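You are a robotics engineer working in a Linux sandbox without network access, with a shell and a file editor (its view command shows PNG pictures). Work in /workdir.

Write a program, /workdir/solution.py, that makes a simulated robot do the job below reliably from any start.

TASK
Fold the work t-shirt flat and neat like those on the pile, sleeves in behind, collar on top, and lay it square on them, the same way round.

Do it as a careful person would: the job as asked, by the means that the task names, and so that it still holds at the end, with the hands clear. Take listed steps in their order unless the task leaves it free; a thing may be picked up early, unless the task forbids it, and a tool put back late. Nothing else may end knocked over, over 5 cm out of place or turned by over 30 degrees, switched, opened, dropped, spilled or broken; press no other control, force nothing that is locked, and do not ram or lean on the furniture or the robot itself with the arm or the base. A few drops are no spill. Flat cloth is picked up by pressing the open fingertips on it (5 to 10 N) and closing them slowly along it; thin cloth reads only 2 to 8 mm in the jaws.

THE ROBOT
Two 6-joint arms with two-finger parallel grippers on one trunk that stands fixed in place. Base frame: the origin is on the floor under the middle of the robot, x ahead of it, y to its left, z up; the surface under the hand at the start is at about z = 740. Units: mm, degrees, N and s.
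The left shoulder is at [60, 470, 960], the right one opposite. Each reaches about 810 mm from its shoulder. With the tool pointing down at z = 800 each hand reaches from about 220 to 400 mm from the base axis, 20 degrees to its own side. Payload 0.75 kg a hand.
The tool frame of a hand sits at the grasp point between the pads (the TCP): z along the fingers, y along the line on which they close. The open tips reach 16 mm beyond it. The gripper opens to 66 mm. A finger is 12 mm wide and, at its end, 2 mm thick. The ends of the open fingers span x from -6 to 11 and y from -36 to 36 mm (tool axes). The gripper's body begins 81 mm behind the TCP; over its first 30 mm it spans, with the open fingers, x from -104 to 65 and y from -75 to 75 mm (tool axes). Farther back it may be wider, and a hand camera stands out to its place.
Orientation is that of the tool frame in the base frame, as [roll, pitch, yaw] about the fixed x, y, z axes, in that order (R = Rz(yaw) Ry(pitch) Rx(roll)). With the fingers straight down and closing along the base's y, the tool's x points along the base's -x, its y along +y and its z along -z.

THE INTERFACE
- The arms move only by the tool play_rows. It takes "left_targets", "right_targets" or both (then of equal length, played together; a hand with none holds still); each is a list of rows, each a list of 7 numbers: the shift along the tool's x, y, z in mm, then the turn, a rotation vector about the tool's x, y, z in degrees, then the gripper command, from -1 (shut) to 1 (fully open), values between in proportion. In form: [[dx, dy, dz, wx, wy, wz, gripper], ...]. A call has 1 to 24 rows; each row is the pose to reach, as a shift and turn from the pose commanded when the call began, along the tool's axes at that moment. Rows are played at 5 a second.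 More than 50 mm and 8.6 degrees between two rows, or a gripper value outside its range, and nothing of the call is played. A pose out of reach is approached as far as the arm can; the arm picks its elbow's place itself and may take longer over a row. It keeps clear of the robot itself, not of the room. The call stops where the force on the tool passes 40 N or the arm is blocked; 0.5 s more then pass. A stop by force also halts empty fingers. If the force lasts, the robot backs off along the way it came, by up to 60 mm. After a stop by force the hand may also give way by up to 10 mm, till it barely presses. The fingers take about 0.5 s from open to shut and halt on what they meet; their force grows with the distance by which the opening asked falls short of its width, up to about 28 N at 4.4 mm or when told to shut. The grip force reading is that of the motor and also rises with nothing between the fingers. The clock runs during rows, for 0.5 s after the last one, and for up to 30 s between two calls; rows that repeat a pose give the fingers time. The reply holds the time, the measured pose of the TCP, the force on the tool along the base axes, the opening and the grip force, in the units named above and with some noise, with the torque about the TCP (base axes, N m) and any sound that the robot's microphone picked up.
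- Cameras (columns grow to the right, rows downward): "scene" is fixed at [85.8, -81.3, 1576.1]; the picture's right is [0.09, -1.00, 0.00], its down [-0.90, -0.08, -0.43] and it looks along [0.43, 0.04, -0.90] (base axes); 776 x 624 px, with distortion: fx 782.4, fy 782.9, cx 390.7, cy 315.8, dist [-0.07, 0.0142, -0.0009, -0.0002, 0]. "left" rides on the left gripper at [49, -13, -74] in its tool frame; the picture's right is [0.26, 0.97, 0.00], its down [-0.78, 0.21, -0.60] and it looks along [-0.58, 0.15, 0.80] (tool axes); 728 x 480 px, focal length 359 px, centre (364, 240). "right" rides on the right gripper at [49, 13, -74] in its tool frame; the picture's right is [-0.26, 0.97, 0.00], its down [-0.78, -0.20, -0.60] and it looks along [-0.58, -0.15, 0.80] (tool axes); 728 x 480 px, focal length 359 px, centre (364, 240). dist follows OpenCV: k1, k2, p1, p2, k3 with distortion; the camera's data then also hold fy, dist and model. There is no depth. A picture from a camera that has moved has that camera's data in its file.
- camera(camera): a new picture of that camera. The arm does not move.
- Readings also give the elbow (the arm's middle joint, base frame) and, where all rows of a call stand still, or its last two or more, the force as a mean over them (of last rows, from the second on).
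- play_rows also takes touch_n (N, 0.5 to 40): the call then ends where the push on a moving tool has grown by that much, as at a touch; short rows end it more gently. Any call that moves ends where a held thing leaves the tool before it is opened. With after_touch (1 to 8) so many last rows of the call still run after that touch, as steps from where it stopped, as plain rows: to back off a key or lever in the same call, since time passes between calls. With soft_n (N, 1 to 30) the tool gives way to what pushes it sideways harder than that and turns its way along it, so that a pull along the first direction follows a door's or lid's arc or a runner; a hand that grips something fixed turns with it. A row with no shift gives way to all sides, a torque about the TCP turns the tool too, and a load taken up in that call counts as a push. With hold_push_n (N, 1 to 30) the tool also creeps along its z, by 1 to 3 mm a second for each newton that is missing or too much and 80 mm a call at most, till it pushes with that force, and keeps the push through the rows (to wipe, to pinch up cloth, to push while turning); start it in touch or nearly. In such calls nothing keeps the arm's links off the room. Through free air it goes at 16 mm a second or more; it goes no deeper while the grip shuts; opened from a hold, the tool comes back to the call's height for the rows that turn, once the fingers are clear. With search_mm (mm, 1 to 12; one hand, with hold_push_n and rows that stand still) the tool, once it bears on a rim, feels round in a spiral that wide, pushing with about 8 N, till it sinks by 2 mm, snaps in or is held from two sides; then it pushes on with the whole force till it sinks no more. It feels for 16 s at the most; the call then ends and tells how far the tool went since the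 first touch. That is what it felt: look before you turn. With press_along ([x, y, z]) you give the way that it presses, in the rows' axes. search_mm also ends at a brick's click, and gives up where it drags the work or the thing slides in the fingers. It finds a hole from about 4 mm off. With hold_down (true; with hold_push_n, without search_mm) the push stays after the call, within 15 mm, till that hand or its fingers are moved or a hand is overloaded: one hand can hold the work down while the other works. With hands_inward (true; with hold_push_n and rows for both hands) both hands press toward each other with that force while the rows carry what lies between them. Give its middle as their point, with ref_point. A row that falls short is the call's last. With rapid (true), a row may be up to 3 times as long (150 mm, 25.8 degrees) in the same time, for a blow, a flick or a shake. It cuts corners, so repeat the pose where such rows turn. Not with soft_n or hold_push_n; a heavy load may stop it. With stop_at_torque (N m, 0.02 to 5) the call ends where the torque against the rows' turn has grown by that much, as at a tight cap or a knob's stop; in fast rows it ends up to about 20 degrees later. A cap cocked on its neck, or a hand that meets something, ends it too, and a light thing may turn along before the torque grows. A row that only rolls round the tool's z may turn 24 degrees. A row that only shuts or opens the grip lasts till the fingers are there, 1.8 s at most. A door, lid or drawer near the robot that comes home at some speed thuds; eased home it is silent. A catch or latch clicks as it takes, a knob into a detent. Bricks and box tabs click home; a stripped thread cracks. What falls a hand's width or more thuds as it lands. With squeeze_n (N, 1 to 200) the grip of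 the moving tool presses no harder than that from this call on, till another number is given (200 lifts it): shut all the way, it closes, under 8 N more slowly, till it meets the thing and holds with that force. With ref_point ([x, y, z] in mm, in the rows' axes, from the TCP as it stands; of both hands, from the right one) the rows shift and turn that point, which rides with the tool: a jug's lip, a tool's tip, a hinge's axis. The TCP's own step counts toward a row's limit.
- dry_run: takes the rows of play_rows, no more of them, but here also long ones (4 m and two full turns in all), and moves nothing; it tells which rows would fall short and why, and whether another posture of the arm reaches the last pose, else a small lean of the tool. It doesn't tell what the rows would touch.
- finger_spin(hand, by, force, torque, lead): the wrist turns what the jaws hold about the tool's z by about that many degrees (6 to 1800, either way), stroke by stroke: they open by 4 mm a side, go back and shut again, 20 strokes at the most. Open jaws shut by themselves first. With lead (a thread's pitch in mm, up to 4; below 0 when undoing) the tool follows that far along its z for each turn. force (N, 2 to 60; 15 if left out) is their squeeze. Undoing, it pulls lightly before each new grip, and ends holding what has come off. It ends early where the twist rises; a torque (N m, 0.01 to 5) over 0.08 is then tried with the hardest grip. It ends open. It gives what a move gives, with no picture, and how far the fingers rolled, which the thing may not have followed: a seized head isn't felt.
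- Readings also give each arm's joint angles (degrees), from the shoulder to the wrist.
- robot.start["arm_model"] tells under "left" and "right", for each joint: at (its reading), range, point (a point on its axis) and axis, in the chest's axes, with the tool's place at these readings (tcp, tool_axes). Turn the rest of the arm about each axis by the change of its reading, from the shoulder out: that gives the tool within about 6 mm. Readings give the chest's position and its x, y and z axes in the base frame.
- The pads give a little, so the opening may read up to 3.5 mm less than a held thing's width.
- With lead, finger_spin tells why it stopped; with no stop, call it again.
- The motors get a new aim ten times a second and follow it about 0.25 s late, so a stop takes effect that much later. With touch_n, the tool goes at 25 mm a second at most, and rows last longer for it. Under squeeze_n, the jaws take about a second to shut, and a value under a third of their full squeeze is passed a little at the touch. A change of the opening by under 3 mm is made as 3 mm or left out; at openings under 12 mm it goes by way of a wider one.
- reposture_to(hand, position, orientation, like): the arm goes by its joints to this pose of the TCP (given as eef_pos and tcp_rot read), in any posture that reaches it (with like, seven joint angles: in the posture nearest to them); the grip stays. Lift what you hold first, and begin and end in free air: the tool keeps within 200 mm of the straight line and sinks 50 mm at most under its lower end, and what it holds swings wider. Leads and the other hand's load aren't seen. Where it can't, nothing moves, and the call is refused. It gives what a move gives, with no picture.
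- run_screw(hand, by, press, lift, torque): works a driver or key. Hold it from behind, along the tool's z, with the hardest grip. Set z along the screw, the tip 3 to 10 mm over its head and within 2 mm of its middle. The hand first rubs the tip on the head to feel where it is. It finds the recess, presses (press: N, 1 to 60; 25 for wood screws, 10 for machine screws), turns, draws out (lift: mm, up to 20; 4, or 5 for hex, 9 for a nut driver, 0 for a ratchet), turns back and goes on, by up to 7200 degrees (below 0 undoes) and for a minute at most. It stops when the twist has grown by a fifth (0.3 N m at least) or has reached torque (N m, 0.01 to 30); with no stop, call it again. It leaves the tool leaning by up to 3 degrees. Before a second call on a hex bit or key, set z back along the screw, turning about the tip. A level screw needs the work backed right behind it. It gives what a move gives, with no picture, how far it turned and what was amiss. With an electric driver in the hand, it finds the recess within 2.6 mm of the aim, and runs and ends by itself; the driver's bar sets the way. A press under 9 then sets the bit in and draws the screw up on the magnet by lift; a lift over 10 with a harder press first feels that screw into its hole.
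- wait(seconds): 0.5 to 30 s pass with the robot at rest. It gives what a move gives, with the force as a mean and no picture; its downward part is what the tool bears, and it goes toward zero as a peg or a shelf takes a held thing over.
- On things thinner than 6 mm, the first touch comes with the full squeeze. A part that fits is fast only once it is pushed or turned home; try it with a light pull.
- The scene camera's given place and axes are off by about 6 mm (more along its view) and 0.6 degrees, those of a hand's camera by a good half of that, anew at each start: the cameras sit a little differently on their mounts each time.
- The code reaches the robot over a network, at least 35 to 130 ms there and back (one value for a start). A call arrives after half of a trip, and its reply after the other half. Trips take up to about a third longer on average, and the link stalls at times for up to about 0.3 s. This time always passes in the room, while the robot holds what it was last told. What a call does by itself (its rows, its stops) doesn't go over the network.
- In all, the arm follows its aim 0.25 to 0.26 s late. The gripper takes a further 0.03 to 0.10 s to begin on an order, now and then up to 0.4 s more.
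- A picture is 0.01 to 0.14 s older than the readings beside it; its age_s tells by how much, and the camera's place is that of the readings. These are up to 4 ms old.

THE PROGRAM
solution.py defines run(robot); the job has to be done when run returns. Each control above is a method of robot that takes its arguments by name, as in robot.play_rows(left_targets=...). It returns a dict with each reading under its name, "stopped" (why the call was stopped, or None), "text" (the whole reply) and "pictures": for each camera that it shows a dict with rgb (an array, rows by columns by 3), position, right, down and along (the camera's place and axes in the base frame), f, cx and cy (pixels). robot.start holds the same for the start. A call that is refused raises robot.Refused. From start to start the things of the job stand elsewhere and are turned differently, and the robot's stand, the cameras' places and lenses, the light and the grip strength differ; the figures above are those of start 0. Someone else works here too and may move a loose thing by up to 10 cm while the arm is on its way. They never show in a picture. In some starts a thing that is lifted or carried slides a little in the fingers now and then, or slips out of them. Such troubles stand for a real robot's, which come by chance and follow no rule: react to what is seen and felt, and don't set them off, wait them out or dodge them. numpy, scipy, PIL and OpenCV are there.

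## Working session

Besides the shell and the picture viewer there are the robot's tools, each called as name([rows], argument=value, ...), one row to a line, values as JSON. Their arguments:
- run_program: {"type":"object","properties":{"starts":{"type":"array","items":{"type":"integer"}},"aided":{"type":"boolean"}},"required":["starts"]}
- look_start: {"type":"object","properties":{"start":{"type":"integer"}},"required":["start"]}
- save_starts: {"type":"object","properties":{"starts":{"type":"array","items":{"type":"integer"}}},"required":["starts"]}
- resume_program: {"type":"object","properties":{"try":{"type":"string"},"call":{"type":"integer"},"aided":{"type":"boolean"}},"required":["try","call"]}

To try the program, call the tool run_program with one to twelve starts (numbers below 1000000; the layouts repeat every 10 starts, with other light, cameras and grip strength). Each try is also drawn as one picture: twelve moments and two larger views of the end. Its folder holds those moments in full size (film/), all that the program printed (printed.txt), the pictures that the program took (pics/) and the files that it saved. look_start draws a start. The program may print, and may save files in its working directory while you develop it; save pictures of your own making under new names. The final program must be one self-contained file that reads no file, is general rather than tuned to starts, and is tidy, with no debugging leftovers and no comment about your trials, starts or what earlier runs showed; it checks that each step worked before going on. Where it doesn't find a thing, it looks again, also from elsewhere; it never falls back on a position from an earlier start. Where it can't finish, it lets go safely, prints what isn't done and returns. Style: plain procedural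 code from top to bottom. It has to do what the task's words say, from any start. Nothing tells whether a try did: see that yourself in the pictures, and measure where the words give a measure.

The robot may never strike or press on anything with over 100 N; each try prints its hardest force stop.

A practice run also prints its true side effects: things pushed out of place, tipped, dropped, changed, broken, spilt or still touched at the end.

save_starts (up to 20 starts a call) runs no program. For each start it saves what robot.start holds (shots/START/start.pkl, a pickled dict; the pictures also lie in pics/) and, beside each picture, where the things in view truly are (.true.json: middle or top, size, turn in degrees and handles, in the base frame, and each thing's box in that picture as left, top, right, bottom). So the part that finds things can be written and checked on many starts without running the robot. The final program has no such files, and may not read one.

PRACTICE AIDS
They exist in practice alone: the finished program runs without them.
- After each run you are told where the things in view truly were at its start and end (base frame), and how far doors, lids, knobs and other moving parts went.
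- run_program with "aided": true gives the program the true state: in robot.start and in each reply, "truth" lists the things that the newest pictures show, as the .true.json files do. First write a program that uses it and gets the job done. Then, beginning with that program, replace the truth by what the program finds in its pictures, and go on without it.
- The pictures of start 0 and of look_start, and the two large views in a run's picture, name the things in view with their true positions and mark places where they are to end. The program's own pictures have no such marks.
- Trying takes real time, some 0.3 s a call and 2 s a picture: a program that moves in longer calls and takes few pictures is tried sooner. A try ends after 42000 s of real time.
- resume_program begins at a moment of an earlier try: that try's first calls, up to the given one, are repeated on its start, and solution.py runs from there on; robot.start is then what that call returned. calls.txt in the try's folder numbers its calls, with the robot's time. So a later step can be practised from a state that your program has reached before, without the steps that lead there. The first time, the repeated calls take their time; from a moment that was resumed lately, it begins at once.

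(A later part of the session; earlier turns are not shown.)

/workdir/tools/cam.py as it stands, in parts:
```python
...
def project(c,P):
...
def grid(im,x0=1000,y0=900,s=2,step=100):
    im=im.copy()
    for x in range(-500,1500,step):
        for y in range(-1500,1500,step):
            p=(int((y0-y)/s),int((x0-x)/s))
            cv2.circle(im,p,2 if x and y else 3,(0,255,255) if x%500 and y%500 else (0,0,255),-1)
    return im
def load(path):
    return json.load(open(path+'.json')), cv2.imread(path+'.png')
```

View /workdir/pics/m.png

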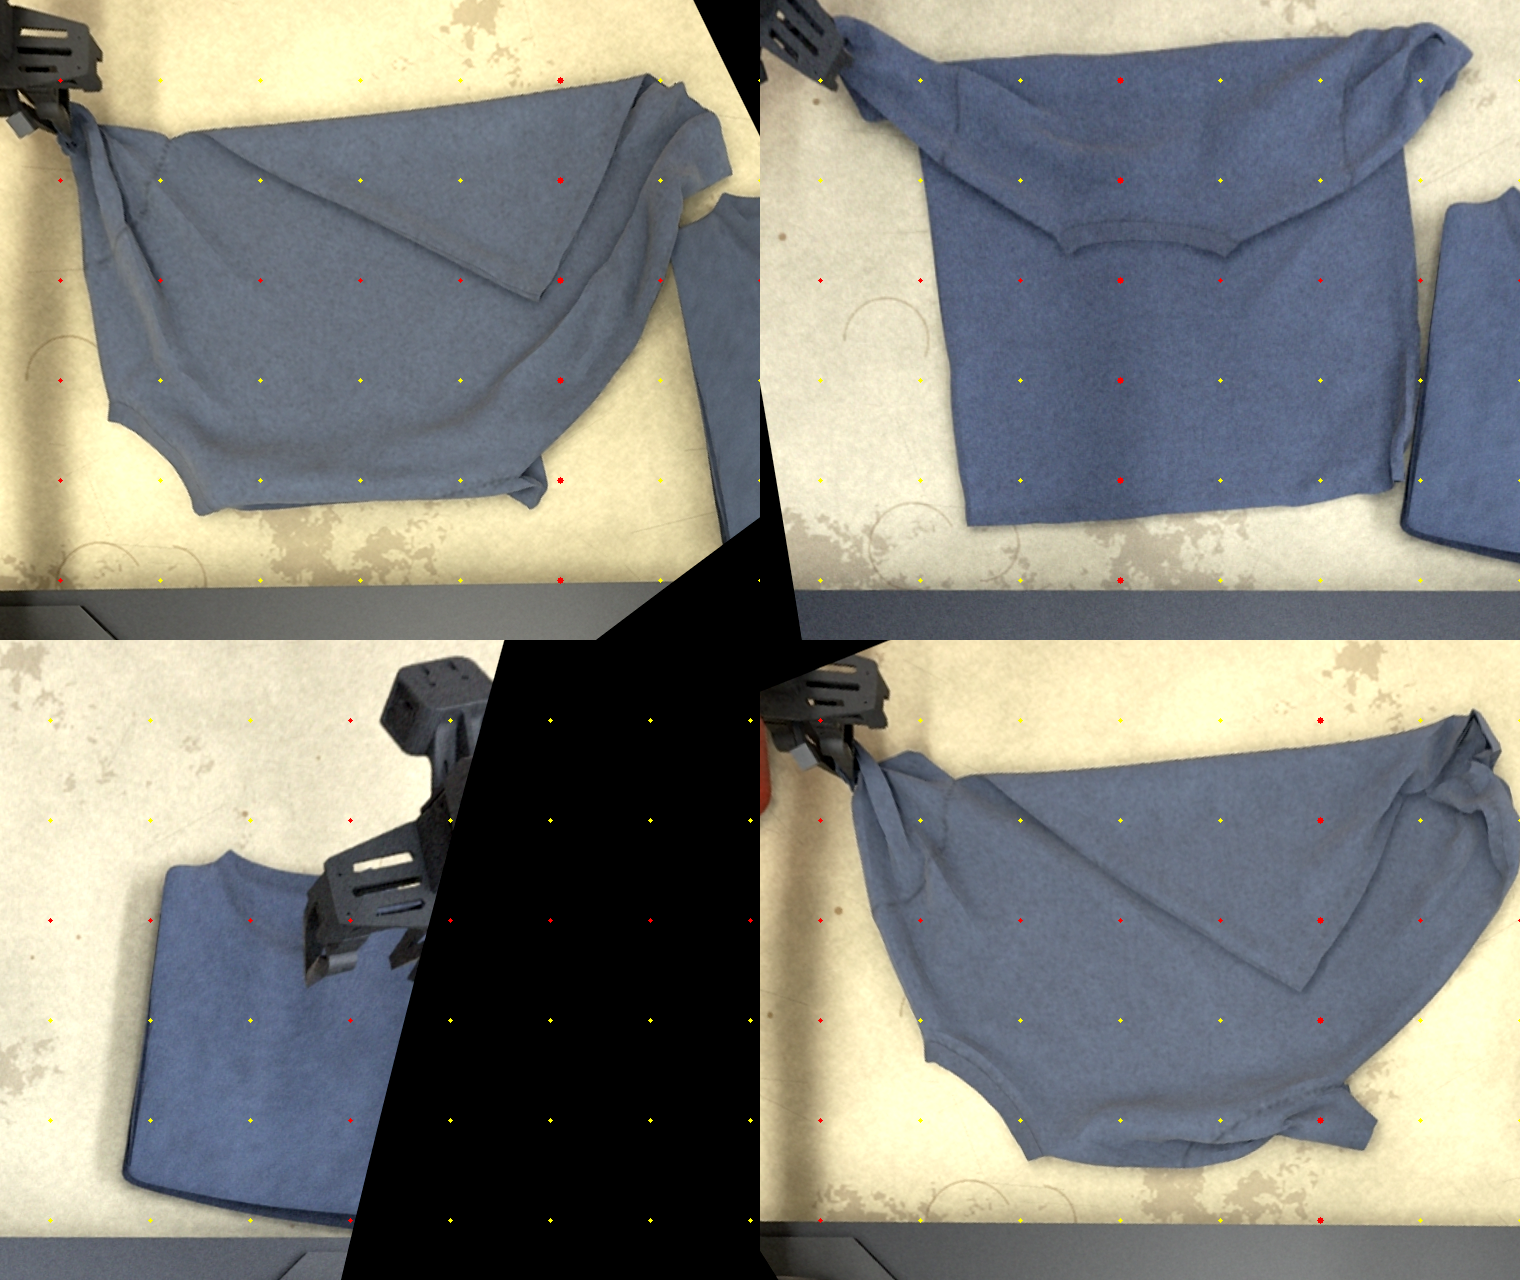

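```bash
cd /workdir; cat tools/lib1.py; echo ------; cat exp.py
```

```text
import numpy as np, cv2, json, time, pickle
from scipy.spatial.transform import Rotation as Rot
SH={'left':np.array([60.,470,960]),'right':np.array([60.,-470,960])}
DOWN=np.diag([-1.,1,-1])
S={}
import builtins
LOG=open('log.txt','w',buffering=1)
def print(*a): builtins.print(*a,file=LOG)
np.set_printoptions(suppress=True)
def rot(axis,deg): 
    axis=np.array(axis,float); return Rot.from_rotvec(axis/np.linalg.norm(axis)*np.radians(deg)).as_matrix()
def meas(r,h): return np.array(r[h+'_eef_pos'],float), Rot.from_euler('xyz',r[h+'_tcp_rot'],degrees=True).as_matrix()
def ori(h,p,yaw=0,tilt=0):
    d=np.array(p[:2])-SH[h][:2]; d/=np.linalg.norm(d)
    return rot([d[1],-d[0],0],tilt)@rot([0,0,1],yaw)@DOWN
def azim(h,p):
    d=np.array(p[:2])-SH[h][:2]; return np.degrees(np.arctan2(d[1],d[0]))
def init(robot):
    S['robot']=robot; S['last']=robot.start
    for h in SH:
        p,R=meas(robot.start,h); S[h]=[p,R,1.0 if robot.start[h+'_grip_width']>20 else -1.0]
def show(r,hs=SH):
    for h in hs:
        p,R=meas(r,h)
        print(f"t{r['time']:.1f} {h[0]} cmd",np.round(S[h][0]),'err',np.round(p-S[h][0],1),'rot',np.round(np.degrees(Rot.from_matrix(R@S[h][1].T).as_rotvec()),1),'F',r[h+'_ft_force'],'w',r[h+'_grip_width'],r[h+'_gripper_force'],'j',np.round(r[h+'_joint angles']).astype(int).tolist(),(r['stopped'] or '')[:70])
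def move(left=None,right=None,step=45,turn=8,quiet=False,**kw):
    """left/right: list of (p,R,g), None keeps"""
    way={h:w for h,w in (('left',left),('right',right)) if w}
    n=max(len(w) for w in way.values())
    cur={h:list(S[h]) for h in way}; rows={h:[] for h in way}
    for i in range(n):
        nxt={}
        for h,w in way.items():
            t=w[i] if i<len(w) else (None,None,None)
            nxt[h]=[cur[h][k] if t[k] is None else np.array(t[k],float) for k in range(3)]
        k=1
        for h in way:
            k=max(k,np.linalg.norm(nxt[h][0]-cur[h][0])/step,np.degrees(Rot.from_matrix(cur[h][1].T@nxt[h][1]).magnitude())/turn)
        k=int(np.ceil(k))
        for h in way:
            rv=Rot.from_matrix(cur[h][1].T@nxt[h][1]).as_rotvec()
            for j in range(1,k+1):
                f=j/k; rows[h].append([cur[h][0]+(nxt[h][0]-cur[h][0])*f,cur[h][1]@Rot.from_rotvec(rv*f).as_matrix(),float(cur[h][2]+(nxt[h][2]-cur[h][2])*f)])
        cur=nxt
    N=len(rows[h])
    for a in range(0,N,24):
        args={}
        for h in way:
            p0,R0,_=S[h]
            args[h+'_targets']=[[*map(float,R0.T@(p-p0)),*map(float,np.degrees(Rot.from_matrix(R0.T@R).as_rotvec())),g] for p,R,g in rows[h][a:a+24]]
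        t0=time.time()
        r=S['robot'].play_rows(**args,**kw); S['last']=r
        for h in way: S[h]=list(rows[h][a:a+24][-1])
        if not quiet: show(r,way); print('   real',round(time.time()-t0,1))
        extra=[l for l in r['text'].split('\n') if not l.startswith(('time','left_','right_','chest','left joints','right joints'))]
        if extra and not r['stopped']: print('TEXT',extra)
        if r['stopped'] or 'short' in r['text']:
            for h in way: S[h][0],S[h][1]=meas(r,h)
            break
    return r
def pic(name='scene'):
    r=S['robot'].camera(camera=name)
    if 'truth' in r:
        T=r['truth']; T=T['things'] if isinstance(T,dict) else T
        for t in T:
            if t['name']=='work t-shirt': print('TRUTH',{k:v for k,v in t.items() if k not in('name','box')})
    return r['pictures'][name]

def joints(h,p,R):
    w=np.array(p)-200*R[:,2]-SH[h]; r=np.hypot(w[0],w[1]); d=np.linalg.norm(w)
    if d>595 or d<150 or r<60 or w[0]<-40: return None
    e1=np.arctan2(w[2],r)+np.arccos((305.8**2+d*d-300**2)/(2*305.8*d))
    if not 11<np.degrees(e1)<170: return None
    a=np.array([w[0]/r,w[1]/r,0]); f=(w-305.8*(a*np.cos(e1)+[0,0,np.sin(e1)]))/300
    pitch=np.degrees(np.arccos(np.clip(f@R[:,2],-1,1)))
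    return pitch if pitch<118 else None
def G(h,p,yaw=None,g=None,pref=0):
    """yaw: heading of the jaws (0 closes along y); None = arm's own plane"""
    p=np.array(p,float); yaw=azim(h,p) if yaw is None else yaw
    for k in range(60):
        for t in sorted(range(-20,130,2),key=lambda t:abs(t-pref)):
            R=ori(h,p,yaw,t)
            if joints(h,p,R) is not None and (t<=44 or p[2]>800+(t-44)*2.5):
                if k: print('clamped',h,np.round(p),k*5)
                return (p,R,g)
        p=p-[5,0,0]
    raise Exception('unreachable')
def pinch_pose(h,xy,yaw):
    p=np.array([xy[0],xy[1],757.]); az=azim(h,p); best=None
    for d in range(-90,91,10):
        y=az+(yaw+d-az+90)%180-90 if abs((yaw+d-az+180)%360-180)>125 else az+(yaw+d-az+180)%360-180
        for t in range(-42,43,3):
            R=rot([0,0,1],y)@rot([0,-1,0],t)@DOWN
            if joints(h,p,R) is not None and joints(h,p+[0,0,50],R) is not None:
                c=abs(d)+abs(t)*.8
                if best is None or c<best[0]: best=(c,R,y,t)
    if best is None: print('UNREACHABLE',h,xy); return rot([0,0,1],az)@rot([0,-1,0],42)@DOWN,az
    print('pinch',h,np.round(xy),'yaw',round(best[2]),'lean',best[3])
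    return best[1],best[2]
def truth(r=None):
    r=r or S['last']
    for t in r['truth']:
        if t['name']=='work t-shirt': return t
def look(name='scene'):
    r=S['robot'].camera(camera=name); t=truth(r)
    if t: print('TRUTH',name,np.array(t['own_corners']).astype(int).tolist(),np.array(t['neck']).astype(int).tolist(),t['lies_open'],t['top_z'],np.array(t['corners']).astype(int)[:,:2].tolist())
    return t
def pos(h): return S[h][0].copy()
def pinch(goals,open_=1,depth=8,floor=741):
    """goals: {hand:(xy,yaw)}"""
    way={}
    for h,(xy,yaw) in goals.items():
        R,y=pinch_pose(h,xy,yaw); S[h+'yaw']=y
        tip=np.array([xy[0],xy[1],floor])-16*R[:,2]; q=lambda z:tip+[0,0,z]
        gs=np.linspace(open_,-1,6)[1:].tolist()+[-1,-1]
        way[h]=[G(h,q(130),y,open_),(q(50),R,None),(q(20),None,None),(q(3),None,None),(q(-depth),None,None),(q(-depth-.3),None,None)]+[(q(-depth-.3*(i%2)),None,g) for i,g in enumerate(gs)]
    return move(**way)
def release(hs,by=(0,0,0),up=120,g=0.3):
    by=np.array(by,float)
    return move(**{h:[(pos(h)+by*.3+[0,0,.5],None,-.3),(pos(h)+by*.6+[0,0,1],None,g),(pos(h)+by+[0,0,10],None,g),G(h,pos(h)+by+[0,0,up],heading(h),1)] for h in hs})
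def heading(h):
    R=S[h][1]; z=R[:,2]; ax=np.cross(z,[0,0,-1]); n=np.linalg.norm(ax)
    if n>1e-6: R=rot(ax,np.degrees(np.arctan2(n,-z[2])))@R
    return np.degrees(np.arctan2(-R[1,0],-R[0,0]))
def overview(h,p,tilt=40,back=True,roll=None):
    roll=roll or (170 if h=='left' else -170); az=azim(h,p)
    move(**{h:[G(h,p,None,1,tilt)]},rapid=True,step=100,turn=16)
    move(**{h:[G(h,p,az+roll,1,tilt),(None,None,None)]},turn=23)
    t=look(h)
    if back: move(**{h:[G(h,p,None,1,tilt)]},turn=23)
    return t
def both(L,R,**k): return move([G('left',*a) for a in L],[G('right',*a) for a in R],**k)
def unit(v): return np.array(v,float)/np.linalg.norm(v)
def ang(v): return np.degrees(np.arctan2(v[1],v[0]))
------
def run(robot):
    init(robot); print('wall',time.time())
    both([([300,400,1000],)],[([350,-400,1000],)])
    t=look(); c=np.array(t['own_corners'][3])[:2]; d=unit(np.array(t['centre'][:2])-c)
    pinch({'left':(c+15*d,ang(d))})
    a=pos('left')
    move([G('left',p) for p in (a+[0,0,100],[400,60,1100],[400,30,1300],[400,20,1450],[400,40,1380],[400,150,1260],[400,260,1140],[400,370,1020],[400,480,900])])
    t=look(); c=np.array(t['own_corners'][1])[:2]
    pinch({'right':(c+[0,15],90)})
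    a=pos('right')
    both([([400,480,1000],),([260,470,1230],0,None,30),([260,470,1150],0,None,30),([400,470,930],0),([620,470,800],0)],[(a+[0,0,200],),([260,-150,1230],60,None,30),([260,-150,1150],60,None,30),([400,-150,930],60),([620,-150,820],60)])
    release(['right'])
    move(None,[G('right',[350,-400,1000])])
    t=look(); c=np.array(t['own_corners'][2])[:2]; d=unit(np.array(t['centre'][:2])-c)
    pinch({'right':(c+20*d,ang(d))})
    a=pos('right')
    both([([560,450,950],),([400,300,1290],-45,None,40),([230,290,1290],-45,None,40),([235,290,1200],-45,None,30),([380,290,980],-45),([560,290,850],-45),([710,290,800],-45)],
         [(a+[0,0,200],),([400,-270,1290],45,None,40),([230,-285,1290],45,None,40),([235,-285,1200],45,None,30),([380,-285,980],45),([560,-285,850],45),([710,-285,830],45)])
    release(['right'])
    move(None,[G('right',[350,-450,1000])])
    t=look(); c=np.array(t['own_corners'][0])[:2]; d=unit(np.array(t['centre'][:2])-c)
    pinch({'right':(c+25*d,60)})
    a=pos('right'); xf=235; yl,yr=375,-80; ul,ur=305,210
    L=[([700,310,950],-45),([680,370,1200],-70,None,30),([700,yl,1400],-90,None,60)]; R=[(a+[0,0,150],None),([450,-20,1130],70,None,30),([650,yr,1300],90,None,60)]
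    for s,lead in ((-325,0),(-230,20),(-130,40),(-30,50),(60,45),(110,35)):
        L.append(([xf+143-s-lead,yl,752+np.sqrt((ul-s)**2-lead**2)],-90,None,30 if s<-100 else 0)); R.append(([xf+143-s-lead,yr,752+np.sqrt((ur-s)**2-lead**2)],90,None,30 if s<-100 else 0))
    both(L,R); look()
    L=[];R=[]
    for a in (90,60,30,0):
        L.append(([xf+(ul-143)*np.cos(np.radians(a)),yl,772+(ul-143)*.85*np.sin(np.radians(a))],-90)); R.append(([xf+(ur-143)*np.cos(np.radians(a)),yr,772+(ur-143)*.85*np.sin(np.radians(a))],90))
    both(L,R); release(['left','right'],(15,0,0))
    move(None,[G('right',[350,-450,1000])])
    overview('left',[380,230,1320])
    move([G('left',[350,550,1100])]); look()
    print('wall',time.time())
```

```bash
cd /workdir; cat tools/cam.py; cat tools/mont.py; cat tools/fake.py; cat tools/reg_test.py; ls runs; ls runs/007_start1; cat runs/007_start1/calls.txt | head -80
```

```text
import numpy as np, cv2, json, pickle
def project(c,P):
    P=np.asarray(P,float); d=P-np.array(c['position'])
    z=d@np.array(c['along']); x=d@np.array(c['right'])/z; y=d@np.array(c['down'])/z
    if c.get('dist') is not None:
        k1,k2,p1,p2,k3=c['dist']; r2=np.minimum(x*x+y*y,3)
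        s=1+k1*r2+k2*r2**2+k3*r2**3
        x,y=x*s+2*p1*x*y+p2*(r2+2*x*x), y*s+p1*(r2+2*y*y)+2*p2*x*y
    u=c['f']*x+c['cx']; v=c.get('fy',c['f'])*y+c['cy']
    u=np.where(z>1,u,-1e4); v=np.where(z>1,v,-1e4)
    return np.stack([u,v],-1)
def top(c,rgb,z=740,x0=1000,y0=900,w=1800,h=1000,s=2):
    r,cc=np.mgrid[0:h//s,0:w//s]
    P=np.stack([x0-r*s,y0-cc*s,np.full(r.shape,z)],-1)
    uv=project(c,P).astype(np.float32)
    return cv2.remap(rgb,uv[...,0],uv[...,1],cv2.INTER_LINEAR)
def grid(im,x0=1000,y0=900,s=2,step=100):
    im=im.copy()
    for x in range(-500,1500,step):
        for y in range(-1500,1500,step):
            p=(int((y0-y)/s),int((x0-x)/s))
            cv2.circle(im,p,2 if x and y else 3,(0,255,255) if x%500 and y%500 else (0,0,255),-1)
    return im
def load(path):
    return json.load(open(path+'.json')), cv2.imread(path+'.png')
import sys,cv2,numpy as np
# mont.py cols height files...
cols,H=int(sys.argv[1]),int(sys.argv[2]); ims=[]
for f in sys.argv[3:]:
    m=cv2.imread(f); m=cv2.resize(m,(int(m.shape[1]*H/m.shape[0]),H),interpolation=cv2.INTER_AREA)
    cv2.putText(m,f.replace('runs/','').replace('pics/','').replace('.png',''),(4,14),0,.45,(0,255,255),1); ims.append(m)
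rows=[np.hstack(ims[i:i+cols]) for i in range(0,len(ims),cols)]
W=max(r.shape[1] for r in rows)
cv2.imwrite('pics/m.png',np.vstack([np.pad(r,((0,0),(0,W-r.shape[1]),(0,0))) for r in rows]))
# dry test of a program without the simulator
import pickle,json,sys,numpy as np,os
os.chdir('/tmp'); ns={}; exec(open('/workdir/solution.py').read(),ns)
class R:
    def __init__(s):
        s.start=pickle.load(open('/workdir/shots/6/start.pkl','rb')); s.start['truth']=json.load(open('/workdir/shots/6/pics/000_scene.true.json'))['things']; s.rows=0
    def play_rows(s,left_targets=None,right_targets=None,**k):
        for T in (left_targets,right_targets):
            if T:
                T=np.array(T); d=np.diff(np.vstack([np.zeros(7),T]),axis=0); m=3 if k.get('rapid') else 1
                assert np.linalg.norm(d[:,:3],axis=1).max()<=50*m, d
                assert np.linalg.norm(d[:,3:5],axis=1).max()<=9.5*m, d
        s.rows+=len(left_targets or right_targets)+2.5; return s.start
    def camera(s,camera): return s.start
r=R(); ns['run'](r); print('time',r.rows/5); os.system('grep -E "clamp|UNREA|pinch" /tmp/log.txt')
import sys; sys.path.insert(0,'tools')
from cam import *
import glob,time
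from scipy.optimize import least_squares
from scipy.spatial.transform import Rotation as Rot
def classes(im):
    L=np.log(cv2.GaussianBlur(im.astype(np.float32),(0,0),1.0)+8)
    g=L.mean(2); t=np.median(L[g>np.percentile(g,75)],0); D=L-t
    blue=D[...,0]-D[...,2]; lum=D.mean(2); green=D[...,1]-D[...,2]
    table=(np.abs(blue)<.11)&(lum>-.6)&(np.abs(green)<.08)
    return table,blue>.38,g
def texture(c,im):
    table,cloth,g=classes(im)
    table=cv2.morphologyEx(table.astype(np.uint8),cv2.MORPH_CLOSE,np.ones((5,5)))
    table=cv2.erode(table,np.ones((7,7)))
    m=top(c,table.astype(np.float32))>.99; G=top(c,g); w=m.astype(np.float32)
    hp=cv2.GaussianBlur(G*w,(0,0),.8)/(cv2.GaussianBlur(w,(0,0),.8)+1e-6)-cv2.GaussianBlur(G*w,(0,0),4)/(cv2.GaussianBlur(w,(0,0),4)+1e-6)
    hp*=w
    e=np.sqrt(cv2.GaussianBlur(hp*hp,(0,0),6)/(cv2.GaussianBlur(w,(0,0),6)+1e-3))
    return (hp/(e+.004)).astype(np.float32),m
def world(r,c): return np.stack([1000-2*r,900-2*c,np.full(np.shape(r),740.)],-1)
def moved(c,x):
    R=Rot.from_rotvec(np.radians(x[:3])).as_matrix(); d=dict(c)
    for k in ('right','down','along'): d[k]=R@np.array(c[k])
    d['position']=np.array(c['position'])+x[3:]; return d
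def match(A,ma,B,mb,search,half=22):
    out=[]
    Bp=np.pad(B,search+half)
    for r in range(half,A.shape[0]-half,half):
        for c in range(half,A.shape[1]-half,half):
            if ma[r-half:r+half,c-half:c+half].mean()<.8 or not mb[r,c]: continue
            res=cv2.matchTemplate(Bp[r:r+2*(search+half),c:c+2*(search+half)],A[r-half:r+half,c-half:c+half],cv2.TM_CCORR)/(4*half*half)
            _,v,_,(j,i)=cv2.minMaxLoc(res)
            out.append((r,c,r+i-search,c+j-search,v))
    return np.array(out)
for s,n in ((3,28),(5,27),(6,27),(8,27),(13,27),(16,27)):
    cs,ims=load(f'runs/006_start{s}/pics/002_scene'); B,mb=texture(cs,ims)
    for f in (f'{n:03d}_left','000_left','000_right'):
        t0=time.time()
        c,im=load(f'runs/006_start{s}/pics/{f}'); x=np.zeros(6)
        for search in (40,8):
            cc=moved(c,x); A,ma=texture(cc,im); M=match(A,ma,B,mb,search)
            if len(M)<4: print('few'); break
            uv=project(cc,world(M[:,0],M[:,1])); W=world(M[:,2],M[:,3])
            good=M[:,4]>.2
            fun=lambda x:np.r_[((project(moved(c,x),W[good])-uv[good])/1.).ravel(),x[:3]/8,x[3:]/12]
            x=least_squares(fun,x,loss='cauchy',f_scale=2 if search>10 else 1).x
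            e=np.linalg.norm(project(moved(c,x),W)-uv,axis=1)
        print(s,f,len(M),good.sum(),(e<2).sum(),np.round(np.median(M[:,4]),2),np.round(x,1),round(time.time()-t0,2))
v=np.hstack([B,A]); cv2.imwrite('pics/m.png',np.clip(v*50+128,0,255))
002_start6
003_start6
004_start0
004_start1
004_start3
004_start4
004_start5
004_start6
004_start8
004_start9
005_start6
005_start9
006_start13
006_start16
006_start3
006_start5
006_start6
006_start8
007_start1
007_start13
007_start5
007_start6
007_start7
007_start9
calls.txt
film
film.png
log.txt
pics
printed.txt
solution.py
1 2.7 s play_rows
2 2.8 s camera
3 12.7 s play_rows
4 18.3 s play_rows
5 22.9 s play_rows
6 22.9 s camera
7 29.1 s play_rows
8 34.5 s play_rows
9 36.1 s play_rows
10 38.1 s play_rows
11 40.5 s play_rows
12 40.5 s camera
13 52.3 s play_rows
14 57.7 s play_rows
15 61.0 s play_rows
16 63.2 s play_rows
17 65.6 s play_rows
18 65.7 s camera
19 73.4 s play_rows
20 74.2 s play_rows
21 79.6 s play_rows
22 84.0 s play_rows
23 84.0 s camera
24 86.0 s play_rows
25 87.8 s play_rows
26 90.6 s play_rows
27 92.2 s play_rows
28 94.6 s play_rows
29 94.7 s camera
30 96.8 s play_rows
31 99.2 s play_rows
32 99.3 s camera
```

View /workdir/start0/pics/000_scene.png

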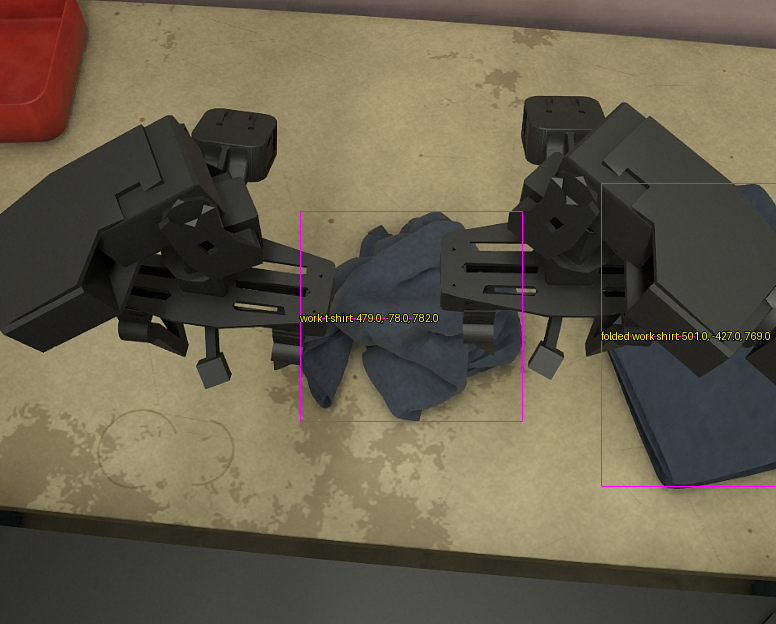

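```bash
cd /workdir; ls runs/007_start1/pics | head -30; cat runs/007_start1/log.txt | grep TRUTH; python3 tools/mont.py 3 500 runs/007_start{1,5,6,7,9,13}/pics/012_scene.png; cat shots/6/pics/000_scene.true.json
```

```text
000_left.json
000_left.png
000_right.json
000_right.png
000_scene.json
000_scene.png
002_scene.json
002_scene.png
008_scene.json
008_scene.png
017_scene.json
017_scene.png
026_scene.json
026_scene.png
033_scene.json
033_scene.png
040_left.json
040_left.png
044_scene.json
044_scene.png
TRUTH scene [[331, 218, 742], [286, 149, 741], [427, 123, 741], [245, 254, 741]] [399, 183, 748] 0.13 869.0 [[500, 202], [281, 290], [229, 234], [366, 41]]
TRUTH scene [[422, 37, 777], [479, -57, 742], [378, 47, 741], [383, 479, 897]] [403, 177, 761] 0.26 915.0 [[534, -67], [454, 457], [376, 477], [341, -32]]
TRUTH scene [[466, 16, 759], [597, -167, 742], [332, 70, 741], [599, 464, 792]] [309, 388, 743] 0.6 810.0 [[666, -139], [641, 464], [261, 364], [264, 23]]
TRUTH scene [[308, 69, 744], [381, -341, 781], [702, -284, 746], [695, 295, 783]] [529, -13, 746] 0.57 805.0 [[731, -320], [715, 285], [308, 69], [383, -349]]
TRUTH scene [[704, 439, 753], [600, 260, 742], [794, 311, 745], [240, 397, 932]] [477, 371, 742] 0.28 953.0 [[800, 344], [228, 405], [233, 359], [760, 211]]
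TRUTH left [[705, 439, 753], [601, 260, 742], [794, 310, 745], [398, 390, 762]] [477, 371, 742] 0.29 808.0 [[705, 461], [293, 367], [307, 294], [759, 211]]
TRUTH scene [[705, 439, 753], [601, 260, 742], [794, 310, 745], [398, 390, 762]] [477, 371, 742] 0.29 808.0 [[705, 461], [293, 367], [307, 294], [759, 211]]
{"time_s": 0.0, "things": [{"name": "work t-shirt", "centre": [414.0, -26.0, 782.0], "corners": [[523.0, -97.0, 751.0], [435.0, 123.0, 748.0], [358.0, 121.0, 747.0], [314.0, -111.0, 763.0]], "top_z": 869.0, "own_corners": [[418.0, 37.0, 742.0], [336.0, 22.0, 741.0], [415.0, -99.0, 741.0], [384.0, 124.0, 741.0]], "lies_open": 0.13, "neck": [440.0, -36.0, 746.0], "box": [200, 239, 418, 431]}, {"name": "folded work shirt", "centre": [403.0, -433.0, 769.0], "size": [286.0, 372.0, 20.0], "yaw": -98.0, "tilt": 0, "foot_top_z": [760.0, 779.0], "box": [556, 196, 787, 480]}, {"name": "folded work shirt", "centre": [407.0, -444.0, 749.0], "size": [286.0, 372.0, 20.0], "yaw": -101.0, "tilt": 0, "foot_top_z": [736.0, 762.0], "box": [552, 248, 788, 495]}]}[ WARN:0@0.020] global loadsave.cpp:275 findDecoder imread_('runs/007_start1/pics/012_scene.png'): can't open/read file: check file path/integrity
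Traceback (most recent call last):
  File "/workdir/tools/mont.py", line 5, in <module>
    m=cv2.imread(f); m=cv2.resize(m,(int(m.shape[1]*H/m.shape[0]),H),interpolation=cv2.INTER_AREA)
                                         ^^^^^^^
AttributeError: 'NoneType' object has no attribute 'shape'
```

View /workdir/pics/m.png

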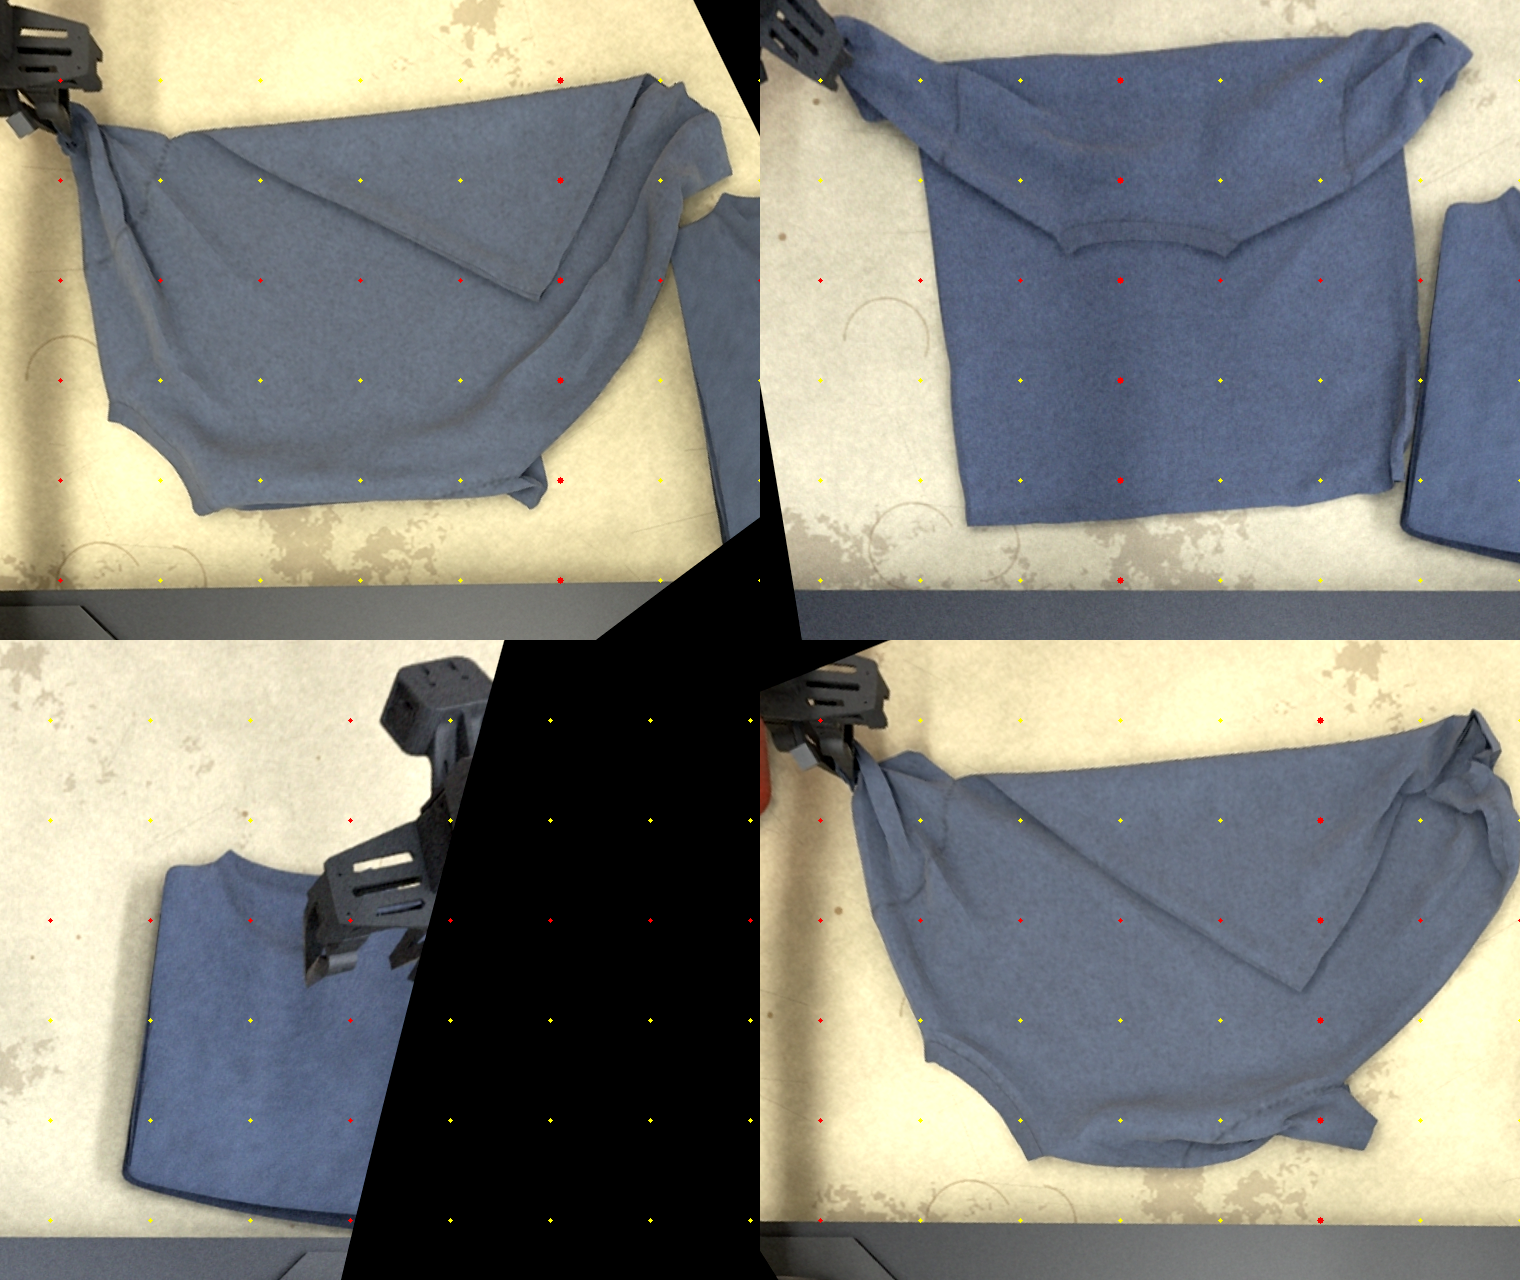

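```bash
cd /workdir; cat > tools/tv.py <<'E'
# tv.py cols scale files... : top views -> pics/m.png
import sys; sys.path.insert(0,'/workdir/tools')
from cam import *
cols=int(sys.argv[1]); s=float(sys.argv[2]); ims=[]
for f in sys.argv[3:]:
    f=f.replace('.png',''); c,im=load(f)
    x0,y0,w,h=850,620,1300,700
    r,cc=np.mgrid[0:int(h/s),0:int(w/s)]
    uv=project(c,np.stack([x0-r*s,y0-cc*s,np.full(r.shape,742.)],-1)).astype(np.float32)
    t=cv2.remap(im,uv[...,0],uv[...,1],cv2.INTER_LINEAR)
    t=np.clip(t.astype(float)*1.5,0,255).astype(np.uint8)
    t=grid(t,x0,y0,s)
    cv2.putText(t,f.replace('runs/','').replace('pics/',''),(4,14),0,.45,(0,255,255),1); ims.append(t)
rows=[np.hstack(ims[i:i+cols]) for i in range(0,len(ims),cols)]
W=max(r.shape[1] for r in rows)
cv2.imwrite('/workdir/pics/m.png',np.vstack([np.pad(r,((0,0),(0,W-r.shape[1]),(0,0))) for r in rows]))
E
for s in 1 5 6 7 9 13; do ls runs/007_start$s/pics/*scene.png | sed -n 4p; done > /tmp/l; python3 tools/tv.py 2 1.7 $(cat /tmp/l)
```

```text
(no output)
```

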